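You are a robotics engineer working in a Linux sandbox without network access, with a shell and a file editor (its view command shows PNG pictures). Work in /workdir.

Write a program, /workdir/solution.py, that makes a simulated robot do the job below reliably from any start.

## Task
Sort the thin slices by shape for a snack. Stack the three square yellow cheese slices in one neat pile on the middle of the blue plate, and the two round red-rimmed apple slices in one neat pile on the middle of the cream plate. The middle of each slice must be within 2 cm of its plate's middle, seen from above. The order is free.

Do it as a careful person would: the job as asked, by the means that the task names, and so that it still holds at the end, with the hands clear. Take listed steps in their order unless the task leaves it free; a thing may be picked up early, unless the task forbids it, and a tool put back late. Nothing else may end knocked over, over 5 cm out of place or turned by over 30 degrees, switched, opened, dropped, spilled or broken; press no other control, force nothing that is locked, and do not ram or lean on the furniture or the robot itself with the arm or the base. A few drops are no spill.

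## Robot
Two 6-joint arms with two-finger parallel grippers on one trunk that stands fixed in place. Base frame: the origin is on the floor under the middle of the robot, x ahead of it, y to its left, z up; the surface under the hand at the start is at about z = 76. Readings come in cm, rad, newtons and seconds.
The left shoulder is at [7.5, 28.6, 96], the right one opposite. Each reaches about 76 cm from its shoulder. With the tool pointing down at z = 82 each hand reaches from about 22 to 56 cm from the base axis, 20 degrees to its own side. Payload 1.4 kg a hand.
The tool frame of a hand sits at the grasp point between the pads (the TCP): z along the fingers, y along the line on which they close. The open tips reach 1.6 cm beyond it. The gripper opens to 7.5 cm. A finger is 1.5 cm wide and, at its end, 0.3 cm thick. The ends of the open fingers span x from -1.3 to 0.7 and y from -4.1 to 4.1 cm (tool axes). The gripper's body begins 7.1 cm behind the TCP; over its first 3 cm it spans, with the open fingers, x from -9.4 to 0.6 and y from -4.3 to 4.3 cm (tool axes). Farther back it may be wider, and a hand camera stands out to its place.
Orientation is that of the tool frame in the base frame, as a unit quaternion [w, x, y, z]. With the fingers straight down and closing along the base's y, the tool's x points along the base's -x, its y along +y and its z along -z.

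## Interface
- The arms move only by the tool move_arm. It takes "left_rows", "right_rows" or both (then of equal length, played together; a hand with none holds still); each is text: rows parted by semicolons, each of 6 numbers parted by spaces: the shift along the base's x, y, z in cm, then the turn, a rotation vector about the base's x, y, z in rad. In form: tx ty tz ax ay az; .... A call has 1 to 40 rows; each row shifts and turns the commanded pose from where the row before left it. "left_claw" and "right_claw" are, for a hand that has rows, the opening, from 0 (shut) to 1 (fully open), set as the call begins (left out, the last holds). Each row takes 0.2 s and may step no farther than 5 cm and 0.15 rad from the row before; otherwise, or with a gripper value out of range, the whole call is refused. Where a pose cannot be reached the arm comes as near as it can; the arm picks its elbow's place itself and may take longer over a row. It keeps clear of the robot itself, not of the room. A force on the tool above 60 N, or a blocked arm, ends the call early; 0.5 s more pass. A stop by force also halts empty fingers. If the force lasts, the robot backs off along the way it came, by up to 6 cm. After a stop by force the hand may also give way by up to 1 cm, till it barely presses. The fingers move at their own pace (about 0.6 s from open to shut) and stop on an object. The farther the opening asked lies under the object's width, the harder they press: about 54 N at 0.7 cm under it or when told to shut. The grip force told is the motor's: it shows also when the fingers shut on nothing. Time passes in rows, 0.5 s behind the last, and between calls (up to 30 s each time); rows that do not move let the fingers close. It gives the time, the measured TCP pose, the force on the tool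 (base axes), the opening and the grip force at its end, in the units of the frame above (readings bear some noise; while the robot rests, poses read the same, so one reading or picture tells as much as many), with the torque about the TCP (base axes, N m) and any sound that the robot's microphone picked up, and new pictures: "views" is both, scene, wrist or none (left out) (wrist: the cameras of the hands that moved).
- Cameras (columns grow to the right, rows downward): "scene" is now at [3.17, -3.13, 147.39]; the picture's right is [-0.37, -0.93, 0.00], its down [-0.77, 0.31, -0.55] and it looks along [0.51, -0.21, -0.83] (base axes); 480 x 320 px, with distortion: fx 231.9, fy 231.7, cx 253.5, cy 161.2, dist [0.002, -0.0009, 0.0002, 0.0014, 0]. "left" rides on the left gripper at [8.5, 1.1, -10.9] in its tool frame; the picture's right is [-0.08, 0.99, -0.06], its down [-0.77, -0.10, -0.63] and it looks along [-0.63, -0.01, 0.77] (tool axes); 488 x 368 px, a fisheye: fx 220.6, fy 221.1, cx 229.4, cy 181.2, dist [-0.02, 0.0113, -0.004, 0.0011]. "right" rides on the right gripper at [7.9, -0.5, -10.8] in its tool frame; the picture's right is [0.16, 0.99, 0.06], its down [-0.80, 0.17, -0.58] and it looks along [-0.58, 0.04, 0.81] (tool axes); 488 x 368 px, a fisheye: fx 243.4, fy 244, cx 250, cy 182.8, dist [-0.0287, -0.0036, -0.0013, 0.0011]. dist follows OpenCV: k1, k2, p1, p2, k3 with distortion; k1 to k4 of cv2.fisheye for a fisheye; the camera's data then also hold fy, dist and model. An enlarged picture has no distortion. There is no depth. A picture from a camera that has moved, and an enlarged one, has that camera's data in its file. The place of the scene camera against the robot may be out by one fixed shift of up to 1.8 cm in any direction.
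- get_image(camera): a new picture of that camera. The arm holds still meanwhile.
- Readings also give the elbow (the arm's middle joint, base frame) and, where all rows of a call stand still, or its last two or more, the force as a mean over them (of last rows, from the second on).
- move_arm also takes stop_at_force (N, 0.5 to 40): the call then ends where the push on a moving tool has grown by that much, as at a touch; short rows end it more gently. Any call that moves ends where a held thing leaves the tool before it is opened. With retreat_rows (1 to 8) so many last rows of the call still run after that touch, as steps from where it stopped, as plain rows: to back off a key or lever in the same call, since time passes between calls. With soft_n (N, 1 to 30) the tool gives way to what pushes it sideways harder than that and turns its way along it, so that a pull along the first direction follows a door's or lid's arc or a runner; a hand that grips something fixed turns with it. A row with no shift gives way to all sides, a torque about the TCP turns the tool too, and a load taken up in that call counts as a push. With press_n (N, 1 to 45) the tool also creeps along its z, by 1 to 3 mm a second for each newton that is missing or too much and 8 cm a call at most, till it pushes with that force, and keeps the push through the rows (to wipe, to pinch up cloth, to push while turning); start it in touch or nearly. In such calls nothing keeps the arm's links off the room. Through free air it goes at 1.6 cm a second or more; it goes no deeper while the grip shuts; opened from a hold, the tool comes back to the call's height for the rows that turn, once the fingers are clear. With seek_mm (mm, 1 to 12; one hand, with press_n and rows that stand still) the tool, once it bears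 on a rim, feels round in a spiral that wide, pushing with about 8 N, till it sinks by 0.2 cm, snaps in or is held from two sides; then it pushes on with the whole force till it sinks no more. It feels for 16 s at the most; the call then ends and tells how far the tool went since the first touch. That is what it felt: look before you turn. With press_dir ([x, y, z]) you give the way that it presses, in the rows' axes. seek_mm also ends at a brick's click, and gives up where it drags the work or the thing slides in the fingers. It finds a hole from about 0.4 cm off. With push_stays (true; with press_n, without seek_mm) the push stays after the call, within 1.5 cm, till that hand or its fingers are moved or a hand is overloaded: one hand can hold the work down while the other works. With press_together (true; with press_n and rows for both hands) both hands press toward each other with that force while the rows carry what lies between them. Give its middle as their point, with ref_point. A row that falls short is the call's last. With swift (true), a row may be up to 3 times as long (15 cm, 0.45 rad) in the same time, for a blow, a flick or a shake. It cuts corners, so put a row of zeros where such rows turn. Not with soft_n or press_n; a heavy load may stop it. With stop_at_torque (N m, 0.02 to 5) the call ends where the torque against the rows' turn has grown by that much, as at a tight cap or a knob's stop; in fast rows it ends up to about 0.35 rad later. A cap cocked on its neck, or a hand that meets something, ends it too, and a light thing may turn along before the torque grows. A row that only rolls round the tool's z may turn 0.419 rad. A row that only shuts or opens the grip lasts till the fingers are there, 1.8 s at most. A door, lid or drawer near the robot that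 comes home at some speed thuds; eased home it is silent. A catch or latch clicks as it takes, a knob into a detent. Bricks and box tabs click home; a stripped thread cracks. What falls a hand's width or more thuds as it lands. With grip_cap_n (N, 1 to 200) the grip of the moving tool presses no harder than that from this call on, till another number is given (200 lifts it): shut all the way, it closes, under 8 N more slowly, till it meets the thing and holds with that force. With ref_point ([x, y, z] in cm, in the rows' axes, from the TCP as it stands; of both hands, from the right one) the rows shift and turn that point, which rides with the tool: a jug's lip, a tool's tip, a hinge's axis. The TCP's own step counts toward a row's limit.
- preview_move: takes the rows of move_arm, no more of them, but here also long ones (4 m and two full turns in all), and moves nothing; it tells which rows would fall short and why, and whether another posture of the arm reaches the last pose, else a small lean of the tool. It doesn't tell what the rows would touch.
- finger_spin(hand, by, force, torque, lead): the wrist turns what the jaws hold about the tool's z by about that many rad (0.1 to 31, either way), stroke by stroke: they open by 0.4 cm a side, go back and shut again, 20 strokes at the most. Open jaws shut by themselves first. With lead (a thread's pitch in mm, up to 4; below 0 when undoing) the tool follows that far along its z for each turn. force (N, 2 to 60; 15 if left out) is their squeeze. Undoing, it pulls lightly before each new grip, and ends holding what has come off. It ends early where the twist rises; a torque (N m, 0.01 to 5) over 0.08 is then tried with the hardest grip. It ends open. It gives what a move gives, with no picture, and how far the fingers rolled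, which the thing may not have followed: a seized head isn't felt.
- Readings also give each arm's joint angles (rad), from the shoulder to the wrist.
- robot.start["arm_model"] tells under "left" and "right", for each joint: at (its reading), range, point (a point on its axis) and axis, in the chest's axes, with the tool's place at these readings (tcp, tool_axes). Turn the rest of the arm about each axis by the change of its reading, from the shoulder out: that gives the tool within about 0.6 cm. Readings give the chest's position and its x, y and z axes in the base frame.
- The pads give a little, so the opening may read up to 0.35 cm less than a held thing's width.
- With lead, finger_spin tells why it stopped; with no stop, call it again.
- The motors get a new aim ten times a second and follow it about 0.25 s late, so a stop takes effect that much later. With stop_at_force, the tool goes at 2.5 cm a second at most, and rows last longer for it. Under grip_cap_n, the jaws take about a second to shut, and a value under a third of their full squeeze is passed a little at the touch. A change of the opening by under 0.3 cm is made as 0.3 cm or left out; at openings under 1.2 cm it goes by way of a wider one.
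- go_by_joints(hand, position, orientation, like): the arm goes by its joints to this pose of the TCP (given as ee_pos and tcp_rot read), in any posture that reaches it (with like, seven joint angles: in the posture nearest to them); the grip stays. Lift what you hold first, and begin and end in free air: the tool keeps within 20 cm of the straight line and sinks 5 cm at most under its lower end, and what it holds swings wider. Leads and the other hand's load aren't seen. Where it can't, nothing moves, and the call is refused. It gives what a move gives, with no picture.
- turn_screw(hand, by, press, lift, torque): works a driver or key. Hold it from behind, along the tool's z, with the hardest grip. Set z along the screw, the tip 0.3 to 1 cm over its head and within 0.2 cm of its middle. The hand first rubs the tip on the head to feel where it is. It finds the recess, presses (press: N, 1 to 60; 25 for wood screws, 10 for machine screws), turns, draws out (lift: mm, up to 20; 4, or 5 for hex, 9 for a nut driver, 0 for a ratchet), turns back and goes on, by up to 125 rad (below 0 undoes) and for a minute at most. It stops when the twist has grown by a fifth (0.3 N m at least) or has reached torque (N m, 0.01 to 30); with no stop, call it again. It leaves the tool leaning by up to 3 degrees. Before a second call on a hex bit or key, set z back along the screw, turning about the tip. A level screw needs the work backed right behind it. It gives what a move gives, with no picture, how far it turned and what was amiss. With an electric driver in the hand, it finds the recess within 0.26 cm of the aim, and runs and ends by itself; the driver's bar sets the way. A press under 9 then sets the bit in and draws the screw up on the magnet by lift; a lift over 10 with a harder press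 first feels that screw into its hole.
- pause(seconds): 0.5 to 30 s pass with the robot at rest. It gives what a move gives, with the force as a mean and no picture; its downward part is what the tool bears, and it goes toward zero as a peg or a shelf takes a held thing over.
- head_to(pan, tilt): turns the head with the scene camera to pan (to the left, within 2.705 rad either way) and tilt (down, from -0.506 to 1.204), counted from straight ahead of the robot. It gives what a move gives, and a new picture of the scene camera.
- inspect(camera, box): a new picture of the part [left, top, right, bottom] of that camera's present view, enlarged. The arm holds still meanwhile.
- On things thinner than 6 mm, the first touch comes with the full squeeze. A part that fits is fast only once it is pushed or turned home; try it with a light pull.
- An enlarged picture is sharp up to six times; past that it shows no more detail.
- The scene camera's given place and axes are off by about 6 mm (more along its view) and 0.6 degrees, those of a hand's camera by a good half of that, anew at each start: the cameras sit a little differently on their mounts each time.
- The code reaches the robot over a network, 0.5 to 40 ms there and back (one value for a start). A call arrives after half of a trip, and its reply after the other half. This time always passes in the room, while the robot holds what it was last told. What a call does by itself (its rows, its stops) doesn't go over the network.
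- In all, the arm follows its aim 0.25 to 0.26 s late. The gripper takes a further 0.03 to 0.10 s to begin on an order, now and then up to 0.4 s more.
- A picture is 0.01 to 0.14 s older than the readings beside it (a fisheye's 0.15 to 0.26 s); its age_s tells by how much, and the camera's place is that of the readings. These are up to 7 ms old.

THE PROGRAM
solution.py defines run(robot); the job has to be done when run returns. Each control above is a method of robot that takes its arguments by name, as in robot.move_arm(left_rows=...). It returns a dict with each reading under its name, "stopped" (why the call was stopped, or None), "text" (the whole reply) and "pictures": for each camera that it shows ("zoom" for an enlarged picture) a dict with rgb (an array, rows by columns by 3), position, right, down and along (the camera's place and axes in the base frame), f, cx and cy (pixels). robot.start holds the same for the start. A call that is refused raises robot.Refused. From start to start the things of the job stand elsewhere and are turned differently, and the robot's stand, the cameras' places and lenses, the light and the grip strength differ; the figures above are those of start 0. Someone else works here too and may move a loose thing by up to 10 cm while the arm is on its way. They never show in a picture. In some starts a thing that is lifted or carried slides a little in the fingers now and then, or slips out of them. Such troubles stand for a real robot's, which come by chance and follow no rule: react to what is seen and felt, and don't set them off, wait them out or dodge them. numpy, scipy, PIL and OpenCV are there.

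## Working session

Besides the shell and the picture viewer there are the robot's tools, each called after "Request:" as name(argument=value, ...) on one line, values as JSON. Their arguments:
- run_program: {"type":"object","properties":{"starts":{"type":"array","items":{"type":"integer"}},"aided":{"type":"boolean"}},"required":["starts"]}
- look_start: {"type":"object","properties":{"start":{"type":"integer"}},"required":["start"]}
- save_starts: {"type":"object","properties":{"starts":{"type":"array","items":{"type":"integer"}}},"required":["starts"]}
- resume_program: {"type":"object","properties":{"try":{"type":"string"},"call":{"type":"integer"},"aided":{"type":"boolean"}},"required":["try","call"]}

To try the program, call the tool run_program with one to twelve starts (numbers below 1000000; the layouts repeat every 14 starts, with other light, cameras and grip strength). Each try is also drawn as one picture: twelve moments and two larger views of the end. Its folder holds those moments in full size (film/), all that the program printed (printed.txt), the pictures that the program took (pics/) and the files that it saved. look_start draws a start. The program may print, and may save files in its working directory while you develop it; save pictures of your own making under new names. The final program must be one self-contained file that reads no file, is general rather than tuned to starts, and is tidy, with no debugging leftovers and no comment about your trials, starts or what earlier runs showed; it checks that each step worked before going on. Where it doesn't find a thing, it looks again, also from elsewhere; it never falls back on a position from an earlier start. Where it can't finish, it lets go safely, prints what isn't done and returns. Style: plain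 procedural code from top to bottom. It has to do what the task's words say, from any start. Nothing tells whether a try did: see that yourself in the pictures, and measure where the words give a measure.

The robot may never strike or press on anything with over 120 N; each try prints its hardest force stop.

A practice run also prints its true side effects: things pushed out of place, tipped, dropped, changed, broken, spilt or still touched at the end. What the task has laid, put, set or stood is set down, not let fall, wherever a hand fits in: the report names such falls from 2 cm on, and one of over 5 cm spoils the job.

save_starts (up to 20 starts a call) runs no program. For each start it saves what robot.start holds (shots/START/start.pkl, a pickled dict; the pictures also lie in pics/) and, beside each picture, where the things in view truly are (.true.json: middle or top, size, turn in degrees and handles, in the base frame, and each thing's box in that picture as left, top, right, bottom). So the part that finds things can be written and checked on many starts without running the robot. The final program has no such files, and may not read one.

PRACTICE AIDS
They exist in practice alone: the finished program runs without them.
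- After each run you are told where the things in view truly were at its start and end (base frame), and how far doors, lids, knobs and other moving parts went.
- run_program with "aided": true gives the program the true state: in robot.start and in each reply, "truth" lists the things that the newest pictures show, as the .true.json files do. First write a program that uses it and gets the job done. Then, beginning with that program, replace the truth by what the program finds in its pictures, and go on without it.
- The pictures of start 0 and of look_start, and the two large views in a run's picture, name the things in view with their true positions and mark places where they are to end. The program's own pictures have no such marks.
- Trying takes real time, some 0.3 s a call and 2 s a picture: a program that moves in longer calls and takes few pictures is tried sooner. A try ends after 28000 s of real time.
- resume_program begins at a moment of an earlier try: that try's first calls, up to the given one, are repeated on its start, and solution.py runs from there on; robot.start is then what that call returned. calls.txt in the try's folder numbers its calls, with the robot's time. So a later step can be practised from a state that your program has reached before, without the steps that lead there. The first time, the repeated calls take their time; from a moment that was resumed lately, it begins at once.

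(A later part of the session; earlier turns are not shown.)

```bash
cd /workdir && cat src/c_arm.py src/d_look.py
```

```text
# ---------------------------------------------------------------- the arms

def new_arm(robot, hand):
    """An arm's state. offset and skew lead from its readings to where the tool truly is."""
    arm = {"robot": robot, "hand": hand, "model": robot.start["arm_model"][hand],
           "chest": np.array(robot.start["chest position"], float),
           "offset": -TABLE_GUESS * UP, "skew": np.eye(3), "looked_from": None, "camera_shifts": [],
           "camera": None, "held": None, "failed": []}
    read(arm, robot.start)
    arm["aim"] = arm["read"]
    return arm


def read(arm, reply):
    hand = arm["hand"]
    w, x, y, z = reply[hand + "_tcp_rot"]
    arm["read"] = np.array(reply[hand + "_ee_pos"], float), Rotation.from_quat([x, y, z, w]).as_matrix()
    arm["joints"] = np.array(reply[hand + "_joint angles"], float)[JOINTS]
    arm["width"], arm["push"] = reply[hand + "_width"], reply[hand + "_ft_force"][2]


def tool_pose(arm):
    return arm["read"][0] + arm["offset"], arm["skew"] @ arm["read"][1]


def as_read(arm, pose):
    return pose[0] - arm["offset"], arm["skew"].T @ pose[1]


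def jacobian_of(arm):
    model = arm["model"]
    rot, shift, axes, points = np.eye(3), arm["chest"], [], []
    for j, angle in zip(JOINTS, arm["joints"]):
        axes.append(rot @ model["axis"][j])
        points.append(rot @ model["point"][j] + shift)
        rot = turn(axes[-1] * (angle - model["at"][j])) @ rot
        shift = points[-1] - rot @ model["point"][j]
    return np.vstack([np.cross(axes, arm["read"][0] - np.array(points)).T, np.array(axes).T])


def difference(pose, other):
    return np.r_[pose[0] - other[0], turn_vector(pose[1] @ other[1].T)]


def shifted(pose, step):
    return pose[0] + step[:3], turn(step[3:]) @ pose[1]


def raised(pose, height):
    return pose[0] + height * UP, pose[1]


def tip_height(pose):
    return pose[0][2] + np.min(TIPS @ pose[1][2])


def between(first, last, shares):
    """Poses on the way from first to last; the heading never swings round by the back."""
    swing = (heading_of(last[1]) - heading_of(first[1])) * np.eye(6)[5]
    step = difference(shifted(last, -swing), first)
    return [shifted(shifted(first, share * step), share * swing) for share in shares]


def tool_axes(heading, pitch):
    """Fingers down, leaning by pitch toward heading, and closing level across it."""
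    return turn(heading * UP) @ turn([0, np.pi - pitch, 0])


def heading_of(rot):
    return np.arctan2(-rot[0, 1], rot[1, 1])


def rows_through(arm, aims):
    rows = [difference(b, a) for a, b in zip([arm["aim"]] + aims, aims)]
    return {arm["hand"] + "_rows": "; ".join(" ".join(f"{v:.5f}" for v in row) for row in rows)}


def reachable(arm, poses):
    """Whether the arm can follow these poses, also if they turn out a little lower and nearer the trunk."""
    nearer = [(pos - 1.5 * pos * [1, 1, 0] / np.hypot(*pos[:2]) - 0.7 * UP, rot) for pos, rot in poses[::-1]]
    reply = arm["robot"].preview_move(**rows_through(arm, [as_read(arm, pose) for pose in poses + nearer]))
    return "every row is in reach" in reply["text"]


def play_rows(arm, aims, **options):
    """Move the arm's aim through these poses; tells whether it went all the way."""
    reply = arm["robot"].move_arm(**rows_through(arm, aims), **options)
    before = arm["joints"]
    read(arm, reply)
    whole = not reply["stopped"] and "out of reach" not in reply["text"]
    aim, jacobian, moved = aims[-1] if whole else arm["read"], jacobian_of(arm), arm["joints"] - before
    # The aim itself can't be read, but the joints that moved rest about their play behind it.
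    excess = np.linalg.solve(jacobian, difference(aim, arm["read"])) - PLAY * np.sign(moved)
    arm["aim"] = shifted(aim, -0.2 * jacobian @ (excess * (np.abs(moved) > 0.003)))
    return whole


def set_fingers(arm, opening, **options):
    """Open or shut the fingers, and wait till they have come to rest."""
    play_rows(arm, [arm["aim"]], **{arm["hand"] + "_claw": opening}, **options)
    for _ in range(6):
        before = arm["width"]
        play_rows(arm, [arm["aim"]])
        if abs(arm["width"] - before) < 0.04:
            break


def glide(arm, pose, pace=3.5):
    """Go straight to a pose, easing in and out."""
    aim = as_read(arm, pose)
    step = 10 * difference(between(arm["aim"], aim, [0.1])[0], arm["aim"])
    n = int(np.ceil(1.6 * max(np.linalg.norm(step[:3]) / pace * 1.15, np.linalg.norm(step[3:]) / 0.14))) + 1
    aims = between(arm["aim"], aim, (1 - np.cos(np.pi * np.arange(1, n + 1) / n)) / 2)
    return all(play_rows(arm, aims[i:i + 40]) for i in range(0, n, 40))


def is_at(arm, pose, slack=1.0):
    """Whether the tool is at a pose; along its heading it may be off the most."""
    miss = difference(pose, tool_pose(arm))
    along = miss[:3] @ turn(heading_of(pose[1]) * UP)
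    return np.all(np.abs(along) < slack * np.array([0.2, 0.12, 0.12])) and np.linalg.norm(miss[3:]) < slack * 0.02


def settle(arm, pose, slack=1.0):
    """Come to a pose in short, slow moves, each joint's aim leading it by what its friction takes.

    A touch from below ends it early, and counts as getting there only if it comes just short of the pose.
    """
    goal = as_read(arm, pose)
    for _ in range(7):
        if is_at(arm, pose, slack):
            break
        jacobian = jacobian_of(arm)
        wanted = np.linalg.solve(jacobian, difference(goal, arm["read"]))
        lead = np.linalg.solve(jacobian, difference(arm["aim"], arm["read"]))
        way = np.sign(wanted)
        lead = np.where(np.abs(wanted) > DEAD, 0.8 * wanted + way * np.clip(way * lead, PLAY, 0.03), lead)
        aim = shifted(goal, jacobian @ (lead - wanted))
        step = difference(aim, arm["aim"])
        n = int(min(40, 2 + max(np.linalg.norm(step[:3]) / 0.4, np.linalg.norm(step[3:]) / 0.03)))
        if not play_rows(arm, between(arm["aim"], aim, np.arange(1, n + 1) / n)):
            return False
        short = arm["read"][0][2] - goal[0][2]
        if short > 0 and arm["push"] > TOUCH_N * (1 if short < 0.8 else 2.5):
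            return play_rows(arm, [raised(arm["aim"], (arm["read"][0][2] - aim[0][2]) / 2)]) and short < 0.8
    return True


def rise(arm, height):
    """Take the fingertips straight up to this height, the first bit with care."""
    pose = tool_pose(arm)
    way = height - tip_height(pose)
    if way > 0.5:
        return settle(arm, raised(pose, min(way, 1.4)), 3.0) and glide(arm, raised(pose, way), 1.5)
    return True


def park(arm):
    """Take the hand up and aside, out of the head camera's view of the table."""
    side = SIDE[arm["hand"]]
    aside = np.array([25.0, 45.0 * side, 22.0]), tool_axes(0.3 * side, 0.0)
    rise(arm, HOVER)
    if not glide(arm, aside):
        glide(arm, (np.array([38.0, 15.0 * side, 16.0]), tool_axes(-0.4 * side, 0.2)))
        glide(arm, aside)


# ---------------------------------------------------------------- looking

def survey(robot, arms, known, views):
    """Add what the head camera finds, zoomed in, from each of these pans and tilts."""
    for pan, tilt in views:
        wide = camera_of(robot.head_to(pan=pan, tilt=tilt)["pictures"]["scene"])
        half = wide["f"] * np.array([0.525, 0.35])
        box = np.round(np.r_[[wide["cx"], wide["cy"]] - half, [wide["cx"], wide["cy"]] + half])
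        cam = camera_of(robot.inspect(camera="scene", box=box.astype(int).tolist())["pictures"]["zoom"])
        cam["position"] = cam["position"] - TABLE_GUESS * UP
        centre = cam["position"] - cam["axes"][:, 2] * cam["position"][2] / cam["axes"][2, 2]
        things = find(cam, centre, 42, [], 0.02)
        things = [thing for thing in things
                  if abs(thing["pos"][2] - 1.5) < 6 and thing["seen"] > (0.9 if thing["kind"] in SLICES else 0.7)]
        _, lift = level(cam, things, known, centre, 0.01, 2.0)
        lay_flat(cam, things, known)
        known = merge(cam, things, known)
        for arm in arms:
            if arm["looked_from"] is None and len(things) > 2:
                arm["offset"] = lift - TABLE_GUESS * UP
    return known


def calibrate(arm, picture):
    """Note how far off the open fingers show from where the camera's data put them."""
    cam, (pos, rot) = camera_of(picture), arm["read"]
    model = finger_outline(arm["width"])
    points = pos + model[0] @ rot.T
    normals = pixels_and_normals(cam, points, model[1] @ rot.T)[1]
    shifts = np.mgrid[-1:1:21j, -1:1:21j, -2.1:2.1:15j].reshape(3, -1).T @ cam["axes"].T
    pixels = project(cam, points + shifts[:, None])
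    edges = np.linalg.norm(sample(cam["image"], pixels + normals) - sample(cam["image"], pixels - normals), axis=2)
    shift = shifts[np.argmax(np.sqrt(edges).mean(axis=1))]
    fit = fit_outline(cam, model, pos + shift, rot, [1, 1, 1, 0.001, 0.001, 0.001], (0.2, 0.12, 0.1))
    if fit["support"] > 0.75:
        arm["camera_shifts"].append((fit["pos"] - pos) @ rot)


def hand_camera(arm, picture):
    """The hand's camera where it truly is, with the gripper masked out."""
    cam, (pos, rot) = camera_of(picture), tool_pose(arm)
    shift = np.median(arm["camera_shifts"] or [np.zeros(3)], axis=0)
    cam["position"] = pos + arm["skew"] @ (cam["position"] - arm["read"][0]) - rot @ shift
    cam["axes"] = arm["skew"] @ cam["axes"]
    for part in (FINGER[1:], FINGER_ROOT):
        for side in (1, -1):
            block(cam, pos + ((part + [0, arm["width"] / 2, 0]) * [1, side, 1]) @ rot.T)
    block(cam, pos + PALM @ rot.T)
    return cam


def in_hand(pose, thing):
    """A thing's pose in the frame of a tool at this pose."""
    return {"kind": thing["kind"], "pos": (thing["pos"] - pose[0]) @ pose[1], "rot": pose[1].T @ thing["rot"]}


def in_world(pose, held):
    return {"kind": held["kind"], "pos": pose[0] + pose[1] @ held["pos"], "rot": pose[1] @ held["rot"]}


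def track_held(arm, cam):
    """Follow the slice as it slides in the fingers, and mask it out of the picture.

    The grip squeezes it out of shape, so only a clear shift across the view, from one picture to another, counts.
    """
    pose, held = tool_pose(arm), arm["held"]
    kind, last = held["kind"], in_world(pose, held.get("shown", held))
    guesses = [(last["pos"], last["rot"])] + propose(cam, kind, last["pos"], 2.0, (-0.4, 0, 0.4), last["rot"], 2)
    fits = [measure(cam, kind, *guess, 0.15, 0.5) for guess in guesses]
    fits = [fit for fit in fits if looks_right(cam, fit) and np.linalg.norm(fit["pos"] - last["pos"]) < 2.5
            and np.trace(fit["rot"].T @ last["rot"]) > 2.4]
    now = max(fits, key=lambda fit: fit["merit"], default=last)
    slide, ray = now["pos"] - last["pos"], last["pos"] - cam["position"]
    if fits and "shown" not in held:
        held["shown"] = in_hand(pose, now)
    elif np.linalg.norm(np.cross(slide, ray)) > 0.42 * np.linalg.norm(ray):
        held.update(pos=held["pos"] + slide @ pose[1], shown=in_hand(pose, now))
    top = 1.1 * outline(kind)[0]
    block(cam, now["pos"] + np.vstack([top, top - HEIGHT[kind] * UP]) @ now["rot"].T)


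def look(arm, known):
    """Look with the hand's camera, correct where the tool is thought to be, and update the things."""
    reply = arm["robot"].move_arm(**rows_through(arm, [arm["aim"]]), views="wrist")
    read(arm, reply)
    picture = reply["pictures"][arm["hand"]]
    if arm["width"] > OPEN - 0.2 and len(arm["camera_shifts"]) < 5:
        calibrate(arm, picture)
    moved = np.linalg.norm(difference(arm["read"], arm["looked_from"]) * np.repeat([1, 20], 3)) \
        if arm["looked_from"] else np.inf
    for _ in range(2):
        cam, pivot = hand_camera(arm, picture), tool_pose(arm)[0]
        if arm["held"]:
            track_held(arm, cam)
        things = find(cam, pivot, 22, known, 0.08)
        tilt, lift = level(cam, things, known, pivot, min(0.05, 0.015 + 0.003 * moved), min(2.0, 0.2 + 0.1 * moved))
        arm["skew"], arm["offset"] = tilt @ arm["skew"], arm["offset"] + lift
        if tilt[2, 2] > np.cos(0.035) and abs(lift[2]) < 0.6:
            break
    arm["camera"], arm["looked_from"] = cam, arm["read"] if things else arm["looked_from"]
    lay_flat(cam, things, known)
    return merge(cam, [thing for thing in things if thing["pos"][2] > 0.15], known)
```

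```bash
cd /workdir && cat src/e_plan.py src/f_job.py; cat dev.py drop.py tplan.py
```

```text
# ---------------------------------------------------------------- planning

def strain(arm, pose):
    """How awkward a pose is, by the elbow's and wrist's angles and the deck's nearness; inf out of reach."""
    pos, rot = as_read(arm, pose)
    gap = np.linalg.norm(np.maximum((pos + BULK @ pose[1].T)[:, ::2] - DECK, 0), axis=1).min()
    wrist = pos + rot @ [-4.4, 0, -16.65] - arm["chest"] - [6, 30 * SIDE[arm["hand"]], 0]
    plane = turn(np.arctan2(wrist[1], wrist[0]) * UP)
    wrist, rot = wrist @ plane, plane.T @ rot
    lean = np.arctan2(rot[0, 2], -rot[2, 2])
    ahead, above = wrist[0] - 2 - 7.4 * np.sin(lean), wrist[2] + 7.4 * np.cos(lean)
    bend = 2 * np.arccos(min(np.hypot(ahead, above) / 51.6, 1))
    droop = np.pi / 2 + np.arctan2(above, ahead) - bend / 2 - lean
    front = np.array([np.cos(lean), 0, np.sin(lean)])
    roll = np.arctan2(front @ rot[:, 1], -front @ rot[:, 0])
    if not 0.35 < bend < 2.5 or droop > 1.7 or abs(roll) > 1.8 or gap < 1.5:
        return np.inf
    return (0.6 / bend) ** 2 + (roll / 1.2) ** 4 + (bend / 2.2) ** 8 + 10 * max(droop - 1.55, 0) + (3 / gap) ** 3


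def room(things, points, slope):
    """How far the lowest point is above the things; beside a thing its top falls off at this slope."""
    least = np.inf
    for thing in things:
        local = (points - thing["pos"]) @ thing["rot"]
        radius = np.hypot(local[:, 0], local[:, 1])
        if thing["kind"] == "cheese":
            beside = np.linalg.norm(np.maximum(np.abs(local[:, :2]) - CHEESE_HALF, 0), axis=1)
        else:
            beside = np.maximum(radius - (APPLE_RADIUS if thing["kind"] == "apple" else PLATE_RADIUS), 0)
        top = 0 if thing["kind"] in SLICES else np.interp(radius, *PLATE_PROFILE) - HEIGHT[thing["kind"]]
        least = min(least, np.min(local[:, 2] - top + slope * beside))
    return least


def crowding(things, pose):
    """How near the open gripper and its camera come to these things; inf where they would touch."""
    points = pose[0] + np.vstack([finger_outline(OPEN)[0], BULK[2:], LENS]) @ pose[1].T
    points[-5:, 2] -= [0.5, 0.5, 0.5, 0.5, 2.4]
    near = [thing for thing in things if apart(thing["pos"], pose[0]) < 26]
    if room(near, points, 4.0) < -0.15 or points[:-5, 2].min() < -0.4:
        return np.inf
    return 8 * max(0.15 - room(near, points, 0.6), 0)


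def setbacks(arm, pose):
    """The cost of a pose like those at which this arm has failed before; once may have been chance."""
    return 0.3 * sum(apart(pos, pose[0]) < 5 and np.trace(rot.T @ pose[1]) > 2.9 for pos, rot in arm["failed"]) ** 3


def grasp_pose(thing, heading, pitch):
    """The tool's pose that takes a slice by its edges; for cheese, by the sides nearest the heading."""
    angle = heading - yaw_of(thing["rot"])
    if thing["kind"] == "cheese":
        angle = np.round(angle / (np.pi / 2)) * np.pi / 2
    frame = thing["rot"] @ turn(angle * UP)
    rot = tool_axes(0, pitch)
    shift = [0.75 * pitch, 0, TIP_GAP - HEIGHT[thing["kind"]]] - rot @ TIPS.mean(axis=0)
    return thing["pos"] + frame @ (shift + np.ptp(TIPS @ rot[2]) / 2 * UP), frame @ rot


def put_pose(held, top, yaw):
    """The tool's pose that lays the held slice flat, turned by yaw, the middle of its top at top."""
    rot = turn(yaw * UP) @ held["rot"].T
    return top - rot @ held["pos"], rot


def best_put(arm, start, held, top, pile_yaw, things):
    """The least cost and its yaw of laying the held slice there, cheese square with its pile."""
    options = [(np.inf, 0.0)]
    for step in range(24):
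        yaw = (pile_yaw or 0.0) + step * np.pi / 12
        askew = 0 if pile_yaw is None or step % 12 == 0 else 1.2 if step % 6 == 0 else 8
        pose = put_pose(held, top, yaw)
        cost = askew + setbacks(arm, pose) + 0.1 * abs(heading_of(pose[1]) - heading_of(start[1]))
        options.append((cost + max(strain(arm, pose), strain(arm, raised(pose, 3.5))), yaw))
    others = [thing for thing in things if apart(thing["pos"], top) > PILE_RADIUS]
    for cost, yaw in sorted(options):
        if cost < np.inf and crowding(others, put_pose(held, top, yaw)) < np.inf:
            return cost, yaw
    return np.inf, 0.0


def ways(arms, things, thing, top, pile_yaw):
    """Each arm's best way, at each lean of the tool, to take a slice and lay it at top.

    Only a near look can rule out a grasp for want of room.
    """
    others = [other for other in things if other is not thing]
    step = np.pi / 2 if thing["kind"] == "cheese" else np.pi / 12
    found = []
    for arm in arms:
        for pitch in np.radians(np.arange(-35, 41, 5)):
            grasps = []
            for heading in yaw_of(thing["rot"]) + np.arange(0, 6.2, step):
                pose = grasp_pose(thing, heading, pitch)
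                cost = max(strain(arm, pose), strain(arm, raised(pose, HOVER)))
                if cost < np.inf:
                    crowded = min(crowding(others, pose), 15 if thing["range"] > FAR else np.inf)
                    grasps.append((cost + crowded + setbacks(arm, pose), heading, pose))
            for cost, heading, pose in sorted(grasps, key=lambda grasp: grasp[0])[:2]:
                held = in_hand(pose, thing)
                put_cost, yaw = best_put(arm, pose, held, top, pile_yaw, others)
                cost += put_cost + 4 * pitch ** 2 + (pitch / 0.62) ** 8
                if cost < np.inf:
                    found.append({"cost": cost, "arm": arm, "thing": thing, "heading": heading, "pitch": pitch,
                                  "grasp": pose, "put": put_pose(held, top, yaw)})
    return found


def plate_for(kind, things):
    return next((thing for thing in things if thing["kind"] == PLATE_FOR[kind]), None)


def lying_on(plate, things):
    return [thing for thing in things if thing["kind"] in SLICES and plate_under(thing, [plate])]


def free_spot(job, things, kind):
    """A clear place on the table, among where things have lain, that both hands reach well."""
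    hull = cv2.convexHull(np.float32(job["table"]))
    spots = []
    for x, y in np.mgrid[-12:13:2, -20:21:2].reshape(2, -1).T + MIDDLE[:2]:
        if cv2.pointPolygonTest(hull, (x, y), True) > 3:
            top = np.array([x, y, HEIGHT[kind]])
            spots.append((apart(top, MIDDLE) + 10 * max(2 - clearance(things, top), 0), top))
    return min(spots, key=lambda spot: spot[0])[1]


def clearance(things, top):
    """The gap between the things and the open fingers round a slice at this place."""
    return min([apart(top, thing["pos"]) - 4.3 - (3.9 if thing["kind"] in SLICES else PLATE_RADIUS)
                for thing in things], default=np.inf)


def next_place(job, things, kind):
    """Where the top of a kind's next slice belongs, and the yaw of the cheese under it."""
    count = job["count"][kind]
    return pile_top(plate_for(kind, things), kind, count + 1), job["yaw"][kind] if kind == "cheese" and count else None


def is_piled(job, kind):
    return job["count"][kind] >= SLICES[kind] and kind not in job["untidy"] | job["unsure"]


def in_pile(thing, things):
    return apart(thing["pos"], plate_for(thing["kind"], things)["pos"]) < PILE_RADIUS


def loose_slices(job, things):
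    """The slices that still have to be moved: all but the top of a tidy pile on their own plate."""
    slices = [thing for thing in things if thing["kind"] in SLICES and not is_piled(job, thing["kind"])]
    return [thing for thing in slices if thing["kind"] in job["untidy"] or not in_pile(thing, things)]


def plan(job, things, choices, arms):
    """The best move of one of these slices: onto its pile, or first to a clear spot on the table."""
    loose = loose_slices(job, things)
    moves = []
    for thing in choices:
        kind, others = thing["kind"], [other for other in things if other is not thing]
        if any(other["kind"] in SLICES and apart(other["pos"], thing["pos"]) < 5
               and other["pos"][2] > thing["pos"][2] + 0.3 for other in others):
            continue
        blocked = lying_on(plate_for(kind, things), loose)
        in_the_way = plate_under(thing, things) is not None
        place, spot = next_place(job, others, kind), free_spot(job, others, kind)
        found = [] if blocked else [dict(way, spot=None) for way in ways(arms, things, thing, *place)]
        if in_the_way or (not blocked and apart(spot, thing["pos"]) > 5):
            there = dict(thing, pos=spot, rot=turn(0.3 * UP))
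            onward = min([way["cost"] for way in ways(job["arms"], others, there, *place)], default=np.inf)
            onward = min(onward, 20) if in_the_way else onward
            found += [dict(way, spot=spot, cost=way["cost"] + onward + 2)
                      for way in ways(arms, things, thing, spot, None) if onward < np.inf]
        moves += [dict(move, cost=move["cost"] - 30 * in_the_way) for move in found]
    for move in sorted(moves, key=lambda move: move["cost"])[:40]:
        grasp, put = move["grasp"], move["put"]
        if reachable(move["arm"], [raised(grasp, HOVER), grasp, raised(grasp, CARRY), raised(put, 3.5), put]):
            return move
    return None


def viewpoint(arms, point):
    """The arm and the pose in which fingertips are most easily held at this point, or None."""
    options = []
    for arm in arms:
        for heading, pitch in np.radians(np.mgrid[-75:76:15, -15:36:5].reshape(2, -1).T):
            rot = tool_axes(heading, pitch)
            pose = point - rot @ TIPS[0], rot
            options.append((strain(arm, raised(pose, 3.5)) + setbacks(arm, pose) + 4 * pitch ** 2, arm, pose))
    for cost, arm, pose in sorted(options, key=lambda option: option[0])[:20]:
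        if cost < np.inf and reachable(arm, [raised(pose, 3.5), pose]):
            return arm, pose
    return None


# ---------------------------------------------------------------- moving a slice

def found_again(things, old, within):
    """The freshly seen thing of this kind nearest to where it was."""
    near = [thing for thing in things
            if thing["fresh"] and thing["kind"] == old["kind"] and apart(thing["pos"], old["pos"]) < within]
    return min(near, key=lambda thing: apart(thing["pos"], old["pos"]), default=None)


def holding(arm):
    return arm["held"] is not None and 4.4 < arm["width"] < 6.9


def approach(job, things, move):
    """Hover over the slice and plan anew from what the hand sees, till that plan is the one at hand."""
    arm = move["arm"]
    for _ in range(3):
        hover = raised(move["grasp"], HOVER)
        if not glide(arm, hover):
            break
        things = look(arm, things)
        choices = [thing for thing in loose_slices(job, things)
                   if thing["fresh"] and apart(thing["pos"], move["thing"]["pos"]) < 5.5]
        move = plan(job, things, choices, [arm])
        if move is None:
            break
        if apart(move["grasp"][0], hover[0]) < 4 and np.trace(move["grasp"][1].T @ hover[1]) > 2.85:
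            return things, move
    return things, None


def pick(things, move):
    """Lower the open fingers round the slice, looking at each step, and lift it.

    Returns the other things, or None if that fails.
    """
    arm, thing, grasp = move["arm"], move["thing"], move["grasp"]
    if not glide(arm, raised(grasp, 3.0), 1.5):
        return None
    for height in (1.5, 0.0):
        for _ in range(4):
            if height == 0 and not settle(arm, raised(grasp, min(0.8, (tool_pose(arm)[0] - grasp[0])[2])), 1.3):
                return None
            if not settle(arm, raised(grasp, height)):
                return None
            things = look(arm, things)
            thing = found_again(things, thing, 1.5)
            if thing is None:
                return None
            grasp = grasp_pose(thing, move["heading"], move["pitch"])
            if is_at(arm, raised(grasp, height), 1.6):
                break
        if not is_at(arm, raised(grasp, height), 3.0):
            return None
    arm["held"] = in_hand(tool_pose(arm), thing)
    arm["held"]["pos"][1] = 0
    set_fingers(arm, 0.0, grip_cap_n=GRIP_N[thing["kind"]])
    if not holding(arm):
        return None
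    things = look(arm, [other for other in things if other is not thing])
    return things if rise(arm, CARRY + TIP_GAP) and holding(arm) else None


def yaw_under(arm, top, yaw):
    """The yaw of the cheese under this place, from the part of it that the held slice leaves in view."""
    fits = [measure(arm["camera"], "cheese", top - HEIGHT["cheese"] * UP, turn((yaw + by) * UP), 0.005, 0.1)
            for by in (0, -0.2, 0.2)]
    fits = [fit for fit in fits if fit["seen"] > 0.25 and fit["support"] > 0.75 and apart(fit["pos"], top) < 1.5]
    return yaw_of(max(fits, key=lambda fit: fit["merit"])["rot"]) if fits else yaw


def carry(job, arm, things, spot):
    """Bring the held slice over its pile, or over a spot on the table, as the hand now sees it.

    Returns the things and the place and yaw to lay it at, or no place if it can't be laid there.
    """
    kind = arm["held"]["kind"]
    top, pile_yaw = next_place(job, things, kind) if spot is None else (spot, None)
    sure = False
    for _ in range(5):
        cost, yaw = best_put(arm, tool_pose(arm), arm["held"], top, pile_yaw, things)
        if cost == np.inf:
            break
        over = put_pose(arm["held"], top * [1, 1, 0] + (CARRY + HEIGHT[kind]) * UP, yaw)
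        miss = difference(over, tool_pose(arm))
        if sure and np.linalg.norm(miss[:3]) < 3.5 and np.linalg.norm(miss[3:]) < 0.3:
            return things, (top, yaw)
        if not (glide(arm, over, 2.5) and holding(arm)):
            break
        things = look(arm, things)
        if spot is None:
            top, sure = next_place(job, things, kind)[0], plate_for(kind, things)["fresh"]
            pile_yaw = None if pile_yaw is None else yaw_under(arm, top, pile_yaw)
        else:
            top, sure = top if clearance(things, top) > 0.3 else free_spot(job, things, kind), True
    return things, None


def lay_down(arm, things, top, yaw):
    """Lower the held slice to this place, following the plate if it is on one. None if that fails."""
    plate = plate_at(top, things, 0)
    pose = put_pose(arm["held"], top, yaw)
    if not glide(arm, raised(pose, (tool_pose(arm)[0] - pose[0])[2]), 1.5):
        return None
    for _ in range(3):
        if not (settle(arm, raised(pose, 1.3)) and holding(arm)):
            return None
        things = look(arm, things)
        seen = plate and found_again(things, plate, 15)
        if seen:
            if apart(seen["pos"], plate["pos"]) > 1.5:
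                return None
            top, plate = top + seen["pos"] - plate["pos"], seen
        pose = put_pose(arm["held"], top, yaw)
        if is_at(arm, raised(pose, 1.3), 2.0):
            break
    return things if settle(arm, raised(pose, PUT_GAP)) else None


def let_go(arm):
    set_fingers(arm, 1.0)
    arm["held"] = None
    rise(arm, HOVER)


def is_tidy(thing, plate):
    return (PLATE_FOR[thing["kind"]] == plate["kind"] and apart(thing["pos"], plate["pos"]) < TIDY
            and thing["rot"][2, 2] > np.cos(1.5 * FLAT))


def put(job, arm, things, spot):
    """Lay the held slice where it is meant to go, or failing that on the table; tells if it is there."""
    kind, meant = arm["held"]["kind"], spot
    for attempt in range(5):
        things, place = carry(job, arm, things, spot)
        around = place and lay_down(arm, things, *place)
        if around is not None:
            laid = in_world(tool_pose(arm), arm["held"])
            let_go(arm)
            things = look(arm, [laid] + around)
            laid, plate = found_again(things, laid, 3.0), plate_for(kind, things)
            if spot is None:
                job["count"][kind], job["yaw"][kind] = job["count"][kind] + 1, place[1]
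                if not (laid and plate["fresh"] and is_tidy(laid, plate)):
                    job["unsure"].add(kind)
            return laid is not None and spot is meant
        if not holding(arm):
            break
        rise(arm, CARRY + TIP_GAP)
        if place is None or attempt > 1:
            spot = free_spot(job, things, kind)
    return False


def give_back(arm, things):
    """Let go of what the hand may hold, just above whatever lies under it."""
    if holding(arm):
        held = in_world(tool_pose(arm), arm["held"])
        underside = held["pos"] + (outline(held["kind"])[0] - HEIGHT[held["kind"]] * UP) @ held["rot"].T
        others = [thing for thing in things if apart(thing["pos"], held["pos"]) > 0.5 or thing["kind"] not in SLICES]
        gap = min(underside[:, 2].min(), room(others, underside, 4.0))
        settle(arm, raised(tool_pose(arm), -max(gap - 0.3, 0)), 2.0)
    if arm["held"]:
        let_go(arm)


def make_move(job, things, move):
    """Take one slice to its place, noting what fails, and leave the hand empty and parked."""
    arm = move["arm"]
    things, closer = approach(job, things, move)
    others = closer and pick(things, closer)
    move = closer or move
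    thing = move["thing"]
    job["unsure"] |= {kind for kind in SLICES if plate_under(thing, [plate_for(kind, things)])}
    if others is None:
        arm["failed"].append(move["grasp"])
    else:
        if in_pile(thing, things):
            job["count"][thing["kind"]] = max(0, job["count"][thing["kind"]] - 1)
        if not put(job, arm, others, move["spot"]) and arm["held"] is None:
            arm["failed"].append(move["put"])
    give_back(arm, things)
    park(arm)


# ---------------------------------------------------------------- the job

def inspect_pile(job, things, kind):
    """Look closely at a plate with an empty hand, to count its pile and see if it is tidy.

    The count is a vote of what was laid there, what doesn't lie elsewhere, and the pile's height.
    """
    view = viewpoint(job["arms"], plate_for(kind, things)["pos"] * [1, 1, 0] + (PILE_TOP + 3) * UP)
    if view is None:
        return things
    (arm, pose), laid = view, job["count"][kind]
    elsewhere = sum(thing["kind"] == kind and not in_pile(thing, things) for thing in things)
    for height in (3.5, 0.0):
        glide(arm, raised(pose, height))
        things = look(arm, things)
        plate = plate_for(kind, things)
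        if not plate["fresh"]:
            continue
        pile = [thing for thing in things if thing["fresh"] and thing["kind"] == kind and in_pile(thing, things)]
        job["count"][kind] = 0
        job["unsure"].discard(kind)
        job["untidy"].discard(kind)
        for top in sorted(pile, key=lambda thing: thing["pos"][2]):
            layers = (top["pos"] - pile_top(plate, kind, 0))[2] / HEIGHT[kind]
            job["count"][kind] = max(1, int(np.median([laid, SLICES[kind] - elsewhere, layers + 0.4])))
            job["yaw"][kind] = yaw_of(top["rot"])
            if not is_tidy(top, plate):
                job["untidy"].add(kind)
        if job["count"][kind] == laid and kind not in job["untidy"]:
            break
    park(arm)
    return things


def search(job, things):
    """Add what the hands' cameras find from several places over the table."""
    for x, y in HAND_VIEWS:
        view = viewpoint(job["arms"], np.array([x, y, HOVER + 2]))
        if view:
            glide(*view)
            things = look(view[0], things)
            park(view[0])
    return things


def doubts(job, things):
    """The kinds whose plate isn't found, or whose slices aren't where they were left or don't add up."""
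    kinds = set(job["unsure"])
    for kind, total in SLICES.items():
        plate = plate_for(kind, things)
        gaps = [apart(thing["pos"], plate["pos"]) for thing in things if plate and thing["kind"] == kind]
        piled = sum(gap < 1.5 for gap in gaps)
        if piled != min(job["count"][kind], 1) or job["count"][kind] + len(gaps) - piled != total \
                or any(1.5 <= gap < PILE_RADIUS for gap in gaps):
            kinds.add(kind)
    return kinds


def take_stock(robot, job):
    """Find the plates and slices, looking harder while in doubt. None if a plate isn't found."""
    things = survey(robot, job["arms"], [], HEAD_VIEWS[:1])
    if doubts(job, things):
        things = survey(robot, job["arms"], things, HEAD_VIEWS[1:])
    if not all(plate_for(kind, things) for kind in SLICES):
        things = search(job, things)
    if not all(plate_for(kind, things) for kind in SLICES):
        return None
    job["unsure"] = doubts(job, things)
    for kind in sorted(job["unsure"]):
        things = inspect_pile(job, things, kind)
    if not loose_slices(job, things) and not all(is_piled(job, kind) for kind in SLICES):
        things = search(job, things)
    for thing in things:
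        job["table"] += list((thing["pos"] + outline(thing["kind"])[0][::8] @ thing["rot"].T)[:, :2])
    return things


def run(robot):
    arms = [new_arm(robot, hand) for hand in SIDE]
    job = {"arms": arms, "count": dict.fromkeys(SLICES, 0), "yaw": {}, "untidy": set(), "unsure": set(),
           "table": []}
    things, stuck = [], 0
    try:
        for arm in arms:
            calibrate(arm, robot.start["pictures"][arm["hand"]])
            park(arm)
        for moves in range(MOST_MOVES + 1):
            things = take_stock(robot, job)
            if moves == MOST_MOVES or stuck == 3 or all(is_piled(job, kind) for kind in SLICES):
                break
            move = things and plan(job, things, loose_slices(job, things), arms)
            stuck = 0 if move else stuck + 1
            if move:
                make_move(job, things, move)
    except robot.Refused as refusal:
        print("Stopped, a call was refused:", refusal)
        for arm in arms:
            arm["aim"] = arm["read"]
            give_back(arm, things or [])
            park(arm)
    for kind, total in SLICES.items():
        if is_piled(job, kind):
            print(f"Done: {total} {kind} slices are piled on the {PLATE_FOR[kind]} plate.")
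        else:
            print(f"Not done: no tidy pile of {total} {kind} slices was seen on the {PLATE_FOR[kind]} plate "
                  f"({job['count'][kind]} counted there).")

import pickle as _pk, time as _tm, copy as _cp, traceback as _tb
np.set_printoptions(precision=2,suppress=True,linewidth=220)
_LOG=[]; _LOOKS=[]; _T=[0]
class _Log:
    def __init__(s,r): s.r=r; s.start=r.start; s.Refused=r.Refused; _LOG.append(('start',{},r.start))
    def __getattr__(s,n):
        def f(**k):
            o=getattr(s.r,n)(**k); _LOG.append((n,k,o)); _T[0]=o.get('time_s',_T[0])
            if o.get('stopped') or (n=='move_arm' and 'out of reach' in o['text']) or 'sound' in o['text'].lower(): print('   !!',len(_LOG)-1,n,o.get('stopped'),' | '.join(l for l in o['text'].split('\n') if not l.startswith(('left_','right_','chest','head','truth')))[:400])
            if n=='preview_move' and 'every row' not in o['text']: print('   preview',o['text'][:400].replace('\n',' | '))
            return o
        return f
def _fmt(t):
    return '%s(%.1f,%.1f,%.2f y%.0f t%.0f s%.2f v%.1f r%.0f)'%(t['kind'][:2],*t['pos'],np.degrees(yaw_of(t['rot']))%180 if t['kind']=='cheese' else 0,np.degrees(np.arccos(min(1,t['rot'][2,2]))),t.get('support',0),t.get('seen',0),t.get('range',0))
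def _state(arm): return _cp.deepcopy({k:v for k,v in arm.items() if k not in('robot','camera')})
_look=look
def look(arm,known):
    before=_state(arm); t0=_tm.time(); o=_look(arm,known); n=len(_LOG)-1
    _LOOKS.append(dict(n=n,before=before,after=_state(arm),known=_cp.deepcopy(known),out=_cp.deepcopy(o)))
    p,R=tool_pose(arm); h=arm['held']
    print(' look',n,'%.0fs'%_T[0],arm['hand'][0],'tip',np.r_[(p+R@TIPS[0])[:2],tip_height((p,R))],'hd %.0f pt %.0f'%(np.degrees(heading_of(R)),np.degrees(np.arctan2(-R[2,0],-R[2,2]))),'off %.2f'%arm['offset'][2],'skew',np.degrees(turn_vector(arm['skew']))[:2],'w %.2f %.1fN'%(arm['width'],_LOG[-1][2][arm['hand']+'_finger_force']),
          ('held',h['pos'],np.degrees((R@h.get('shown',h)['rot'][:,2])@turn(heading_of(R)*UP))[:2]) if h else '')
    print('      ',' '.join(_fmt(t) for t in o if t['fresh']))
    return o
_survey=survey
def survey(*a):
    o=_survey(*a); print('SURVEY',len(_LOG)-1,' '.join(_fmt(t) for t in o)); return o
_plan=plan
def plan(*a):
    t0=_tm.process_time(); m=_plan(*a)
    print('PLAN %.1fs'%(_tm.process_time()-t0),m and (m['arm']['hand'],_fmt(m['thing']),'cost %.1f hd %.0f pitch %.0f puthd %.0f'%(m['cost'],np.degrees(heading_of(m['grasp'][1])),np.degrees(m['pitch']),np.degrees(heading_of(m['put'][1]))),m['spot'])); return m
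_sf=set_fingers
def set_fingers(arm,o,**k):
    _sf(arm,o,**k); print(' fingers',len(_LOG)-1,o,'->',arm['width'],_LOG[-1][2][arm['hand']+'_finger_force'])
_ip=inspect_pile
def inspect_pile(job,things,kind):
    print('INSPECT',kind); o=_ip(job,things,kind); pl=plate_for(kind,o); print(' pile',kind,job['count'],job['untidy'],job['unsure'],[t['pos']-pl['pos']+[0,0,1.83] for t in lying_on(pl,o)]); return o
_it=is_tidy
def is_tidy(t,pl):
    o=_it(t,pl); print(' TIDY',o,t['kind'],t['pos']-pl['pos']+[0,0,1.83],'yaw %.0f'%(np.degrees(yaw_of(t['rot']))%180)); return o
_yu=yaw_under
def yaw_under(arm,top,yaw):
    o=_yu(arm,top,yaw); print(' yaw_under %.1f -> %.1f'%(np.degrees(yaw),np.degrees(o))); return o
_st=settle
def settle(arm,pose,slack=1.0):
    n=len(_LOG); o=_st(arm,pose,slack)
    if len(_LOG)-n>4 or not o: print('   settle',n,len(_LOG)-n,o,difference(pose,tool_pose(arm))*np.repeat([1,57],3),[_LOG[i][2][arm['hand']+'_ft_force'][2] for i in range(n,len(_LOG))])
    return o
for _n in ('approach','pick','carry','lay_down','put','search'):
    def _w(f,n):
        def g(*a):
            o=f(*a); bad=(o is None) or (o is False) or (isinstance(o,tuple) and o[1] is None)
            if bad or n=='search': print('FAIL' if bad else 'DID',n,len(_LOG)-1)
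            return o
        return g
    globals()[_n]=_w(globals()[_n],_n)
def _dump():
    import zlib
    b=zlib.compress(_pk.dumps((_LOG,_LOOKS)),1); n=30000000
    for i in range(0,len(b),n): open('log%d.z'%(i//n),'wb').write(b[i:i+n])
_run=run
def run(robot):
    L=_Log(robot)
    try: _run(L)
    except Exception: print(_tb.format_exc()); print('CRASH')
    finally: print('END calls',len(_LOG),'time',_T[0]); print(' '*3000); _dump()

_carry=carry; _NC=[0]; _RNG=[None]
def carry(job,arm,things,spot):
    if _RNG[0] is None: _RNG[0]=np.random.default_rng(int(arm['robot'].start['pictures']['scene']['rgb'].sum()))
    if spot is None:
        _NC[0]+=1
        if _NC[0] in (2,5,7):
            kind=arm['held']['kind']; top,py=next_place(job,things,kind)
            cost,yaw=best_put(arm,tool_pose(arm),arm['held'],top,py,things)
            over=put_pose(arm['held'],top*[1,1,0]+(CARRY+HEIGHT[kind])*UP,yaw)
            d=_RNG[0].uniform(2,10.5); L=apart(over[0],tool_pose(arm)[0])
            if cost<np.inf:
                glide(arm,between(tool_pose(arm),over,[max(0,1-d/L)])[0],2.5)
                set_fingers(arm,1.0); set_fingers(arm,0.0); print('DID DROP',kind,'at %.1f'%d,[(t['name'][:6],t['centre'],t['tilt']) for t in _LOG[-1][2].get('truth',[])])
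                return things,None
    return _carry(job,arm,things,spot)
from lib import *
import sys,time,lib
from multiprocessing import Pool
class R:
    def __init__(s,st): s.start=st
    def preview_move(s,**k): return {'text':'every row is in reach'}
def sim(a):
    s,seed=a
    st=pickle.load(open(f'shots/{s}/start.pkl','rb')); arms=[new_arm(R(st),h) for h in SIDE]
    things=truth(s)
    for t in things: t['pos'][2]=HEIGHT[t['kind']]; t['fresh']=True
    note=''
    if seed:
        rng=np.random.default_rng(seed*100+s)
        while 1:
            t=things[rng.integers(len(things))]; a=rng.uniform(0,6.3); p=t['pos']+rng.uniform(7,10)*np.array([np.cos(a),np.sin(a),0])
            r=lambda t: 4 if t['kind'] in SLICES else 9.6
            if p[0]-r(t)>18 and all(apart(p,o['pos'])>r(o)+r(t)+.5 for o in things if o is not t): t['pos']=p; note='%s->%s'%(t['kind'],p[:2]); break
    job={"arms": arms, "count": dict.fromkeys(SLICES, 0), "untidy": set(), "unsure": set(), "table": [], "yaw": {}}
    for thing in things: job["table"] += list((thing["pos"] + outline(thing["kind"])[0][::8] @ thing["rot"].T)[:, :2])
    out=[]
    for i in range(12):
        if all(is_piled(job,k) for k in SLICES): break
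        m=plan(job,things,loose_slices(job,things),arms)
        if m is None: out.append('STUCK '+str([(t['kind'],t['pos'][:2],round(np.degrees(yaw_of(t['rot'])))) for t in loose_slices(job,things)])); break
        t=m['thing']; new=dict(in_world(m['put'],in_hand(m['grasp'],t)),fresh=True); k=t['kind']
        things=[o for o in things if o is not t and not (m['spot'] is None and o['kind']==k and apart(o['pos'],new['pos'])<1)]+[new]
        if m["spot"] is None: job["count"][k]+=1; job["yaw"][k]=yaw_of(new["rot"])
        out.append('%s%s%s p%.0f h%.0f c%.1f'%(m['arm']['hand'][0],k[0].upper(),'*' if m['spot'] is not None else '',np.degrees(m['pitch']),np.degrees(heading_of(m['grasp'][1])),m['cost']))
    return '%d %s | '%(s,note)+', '.join(out)
if __name__=='__main__':
    with Pool(8) as p:
        for r in p.imap(sim,[(s,seed) for seed in range(int(sys.argv[1]),int(sys.argv[2])) for s in range(14)]): print(r)
```

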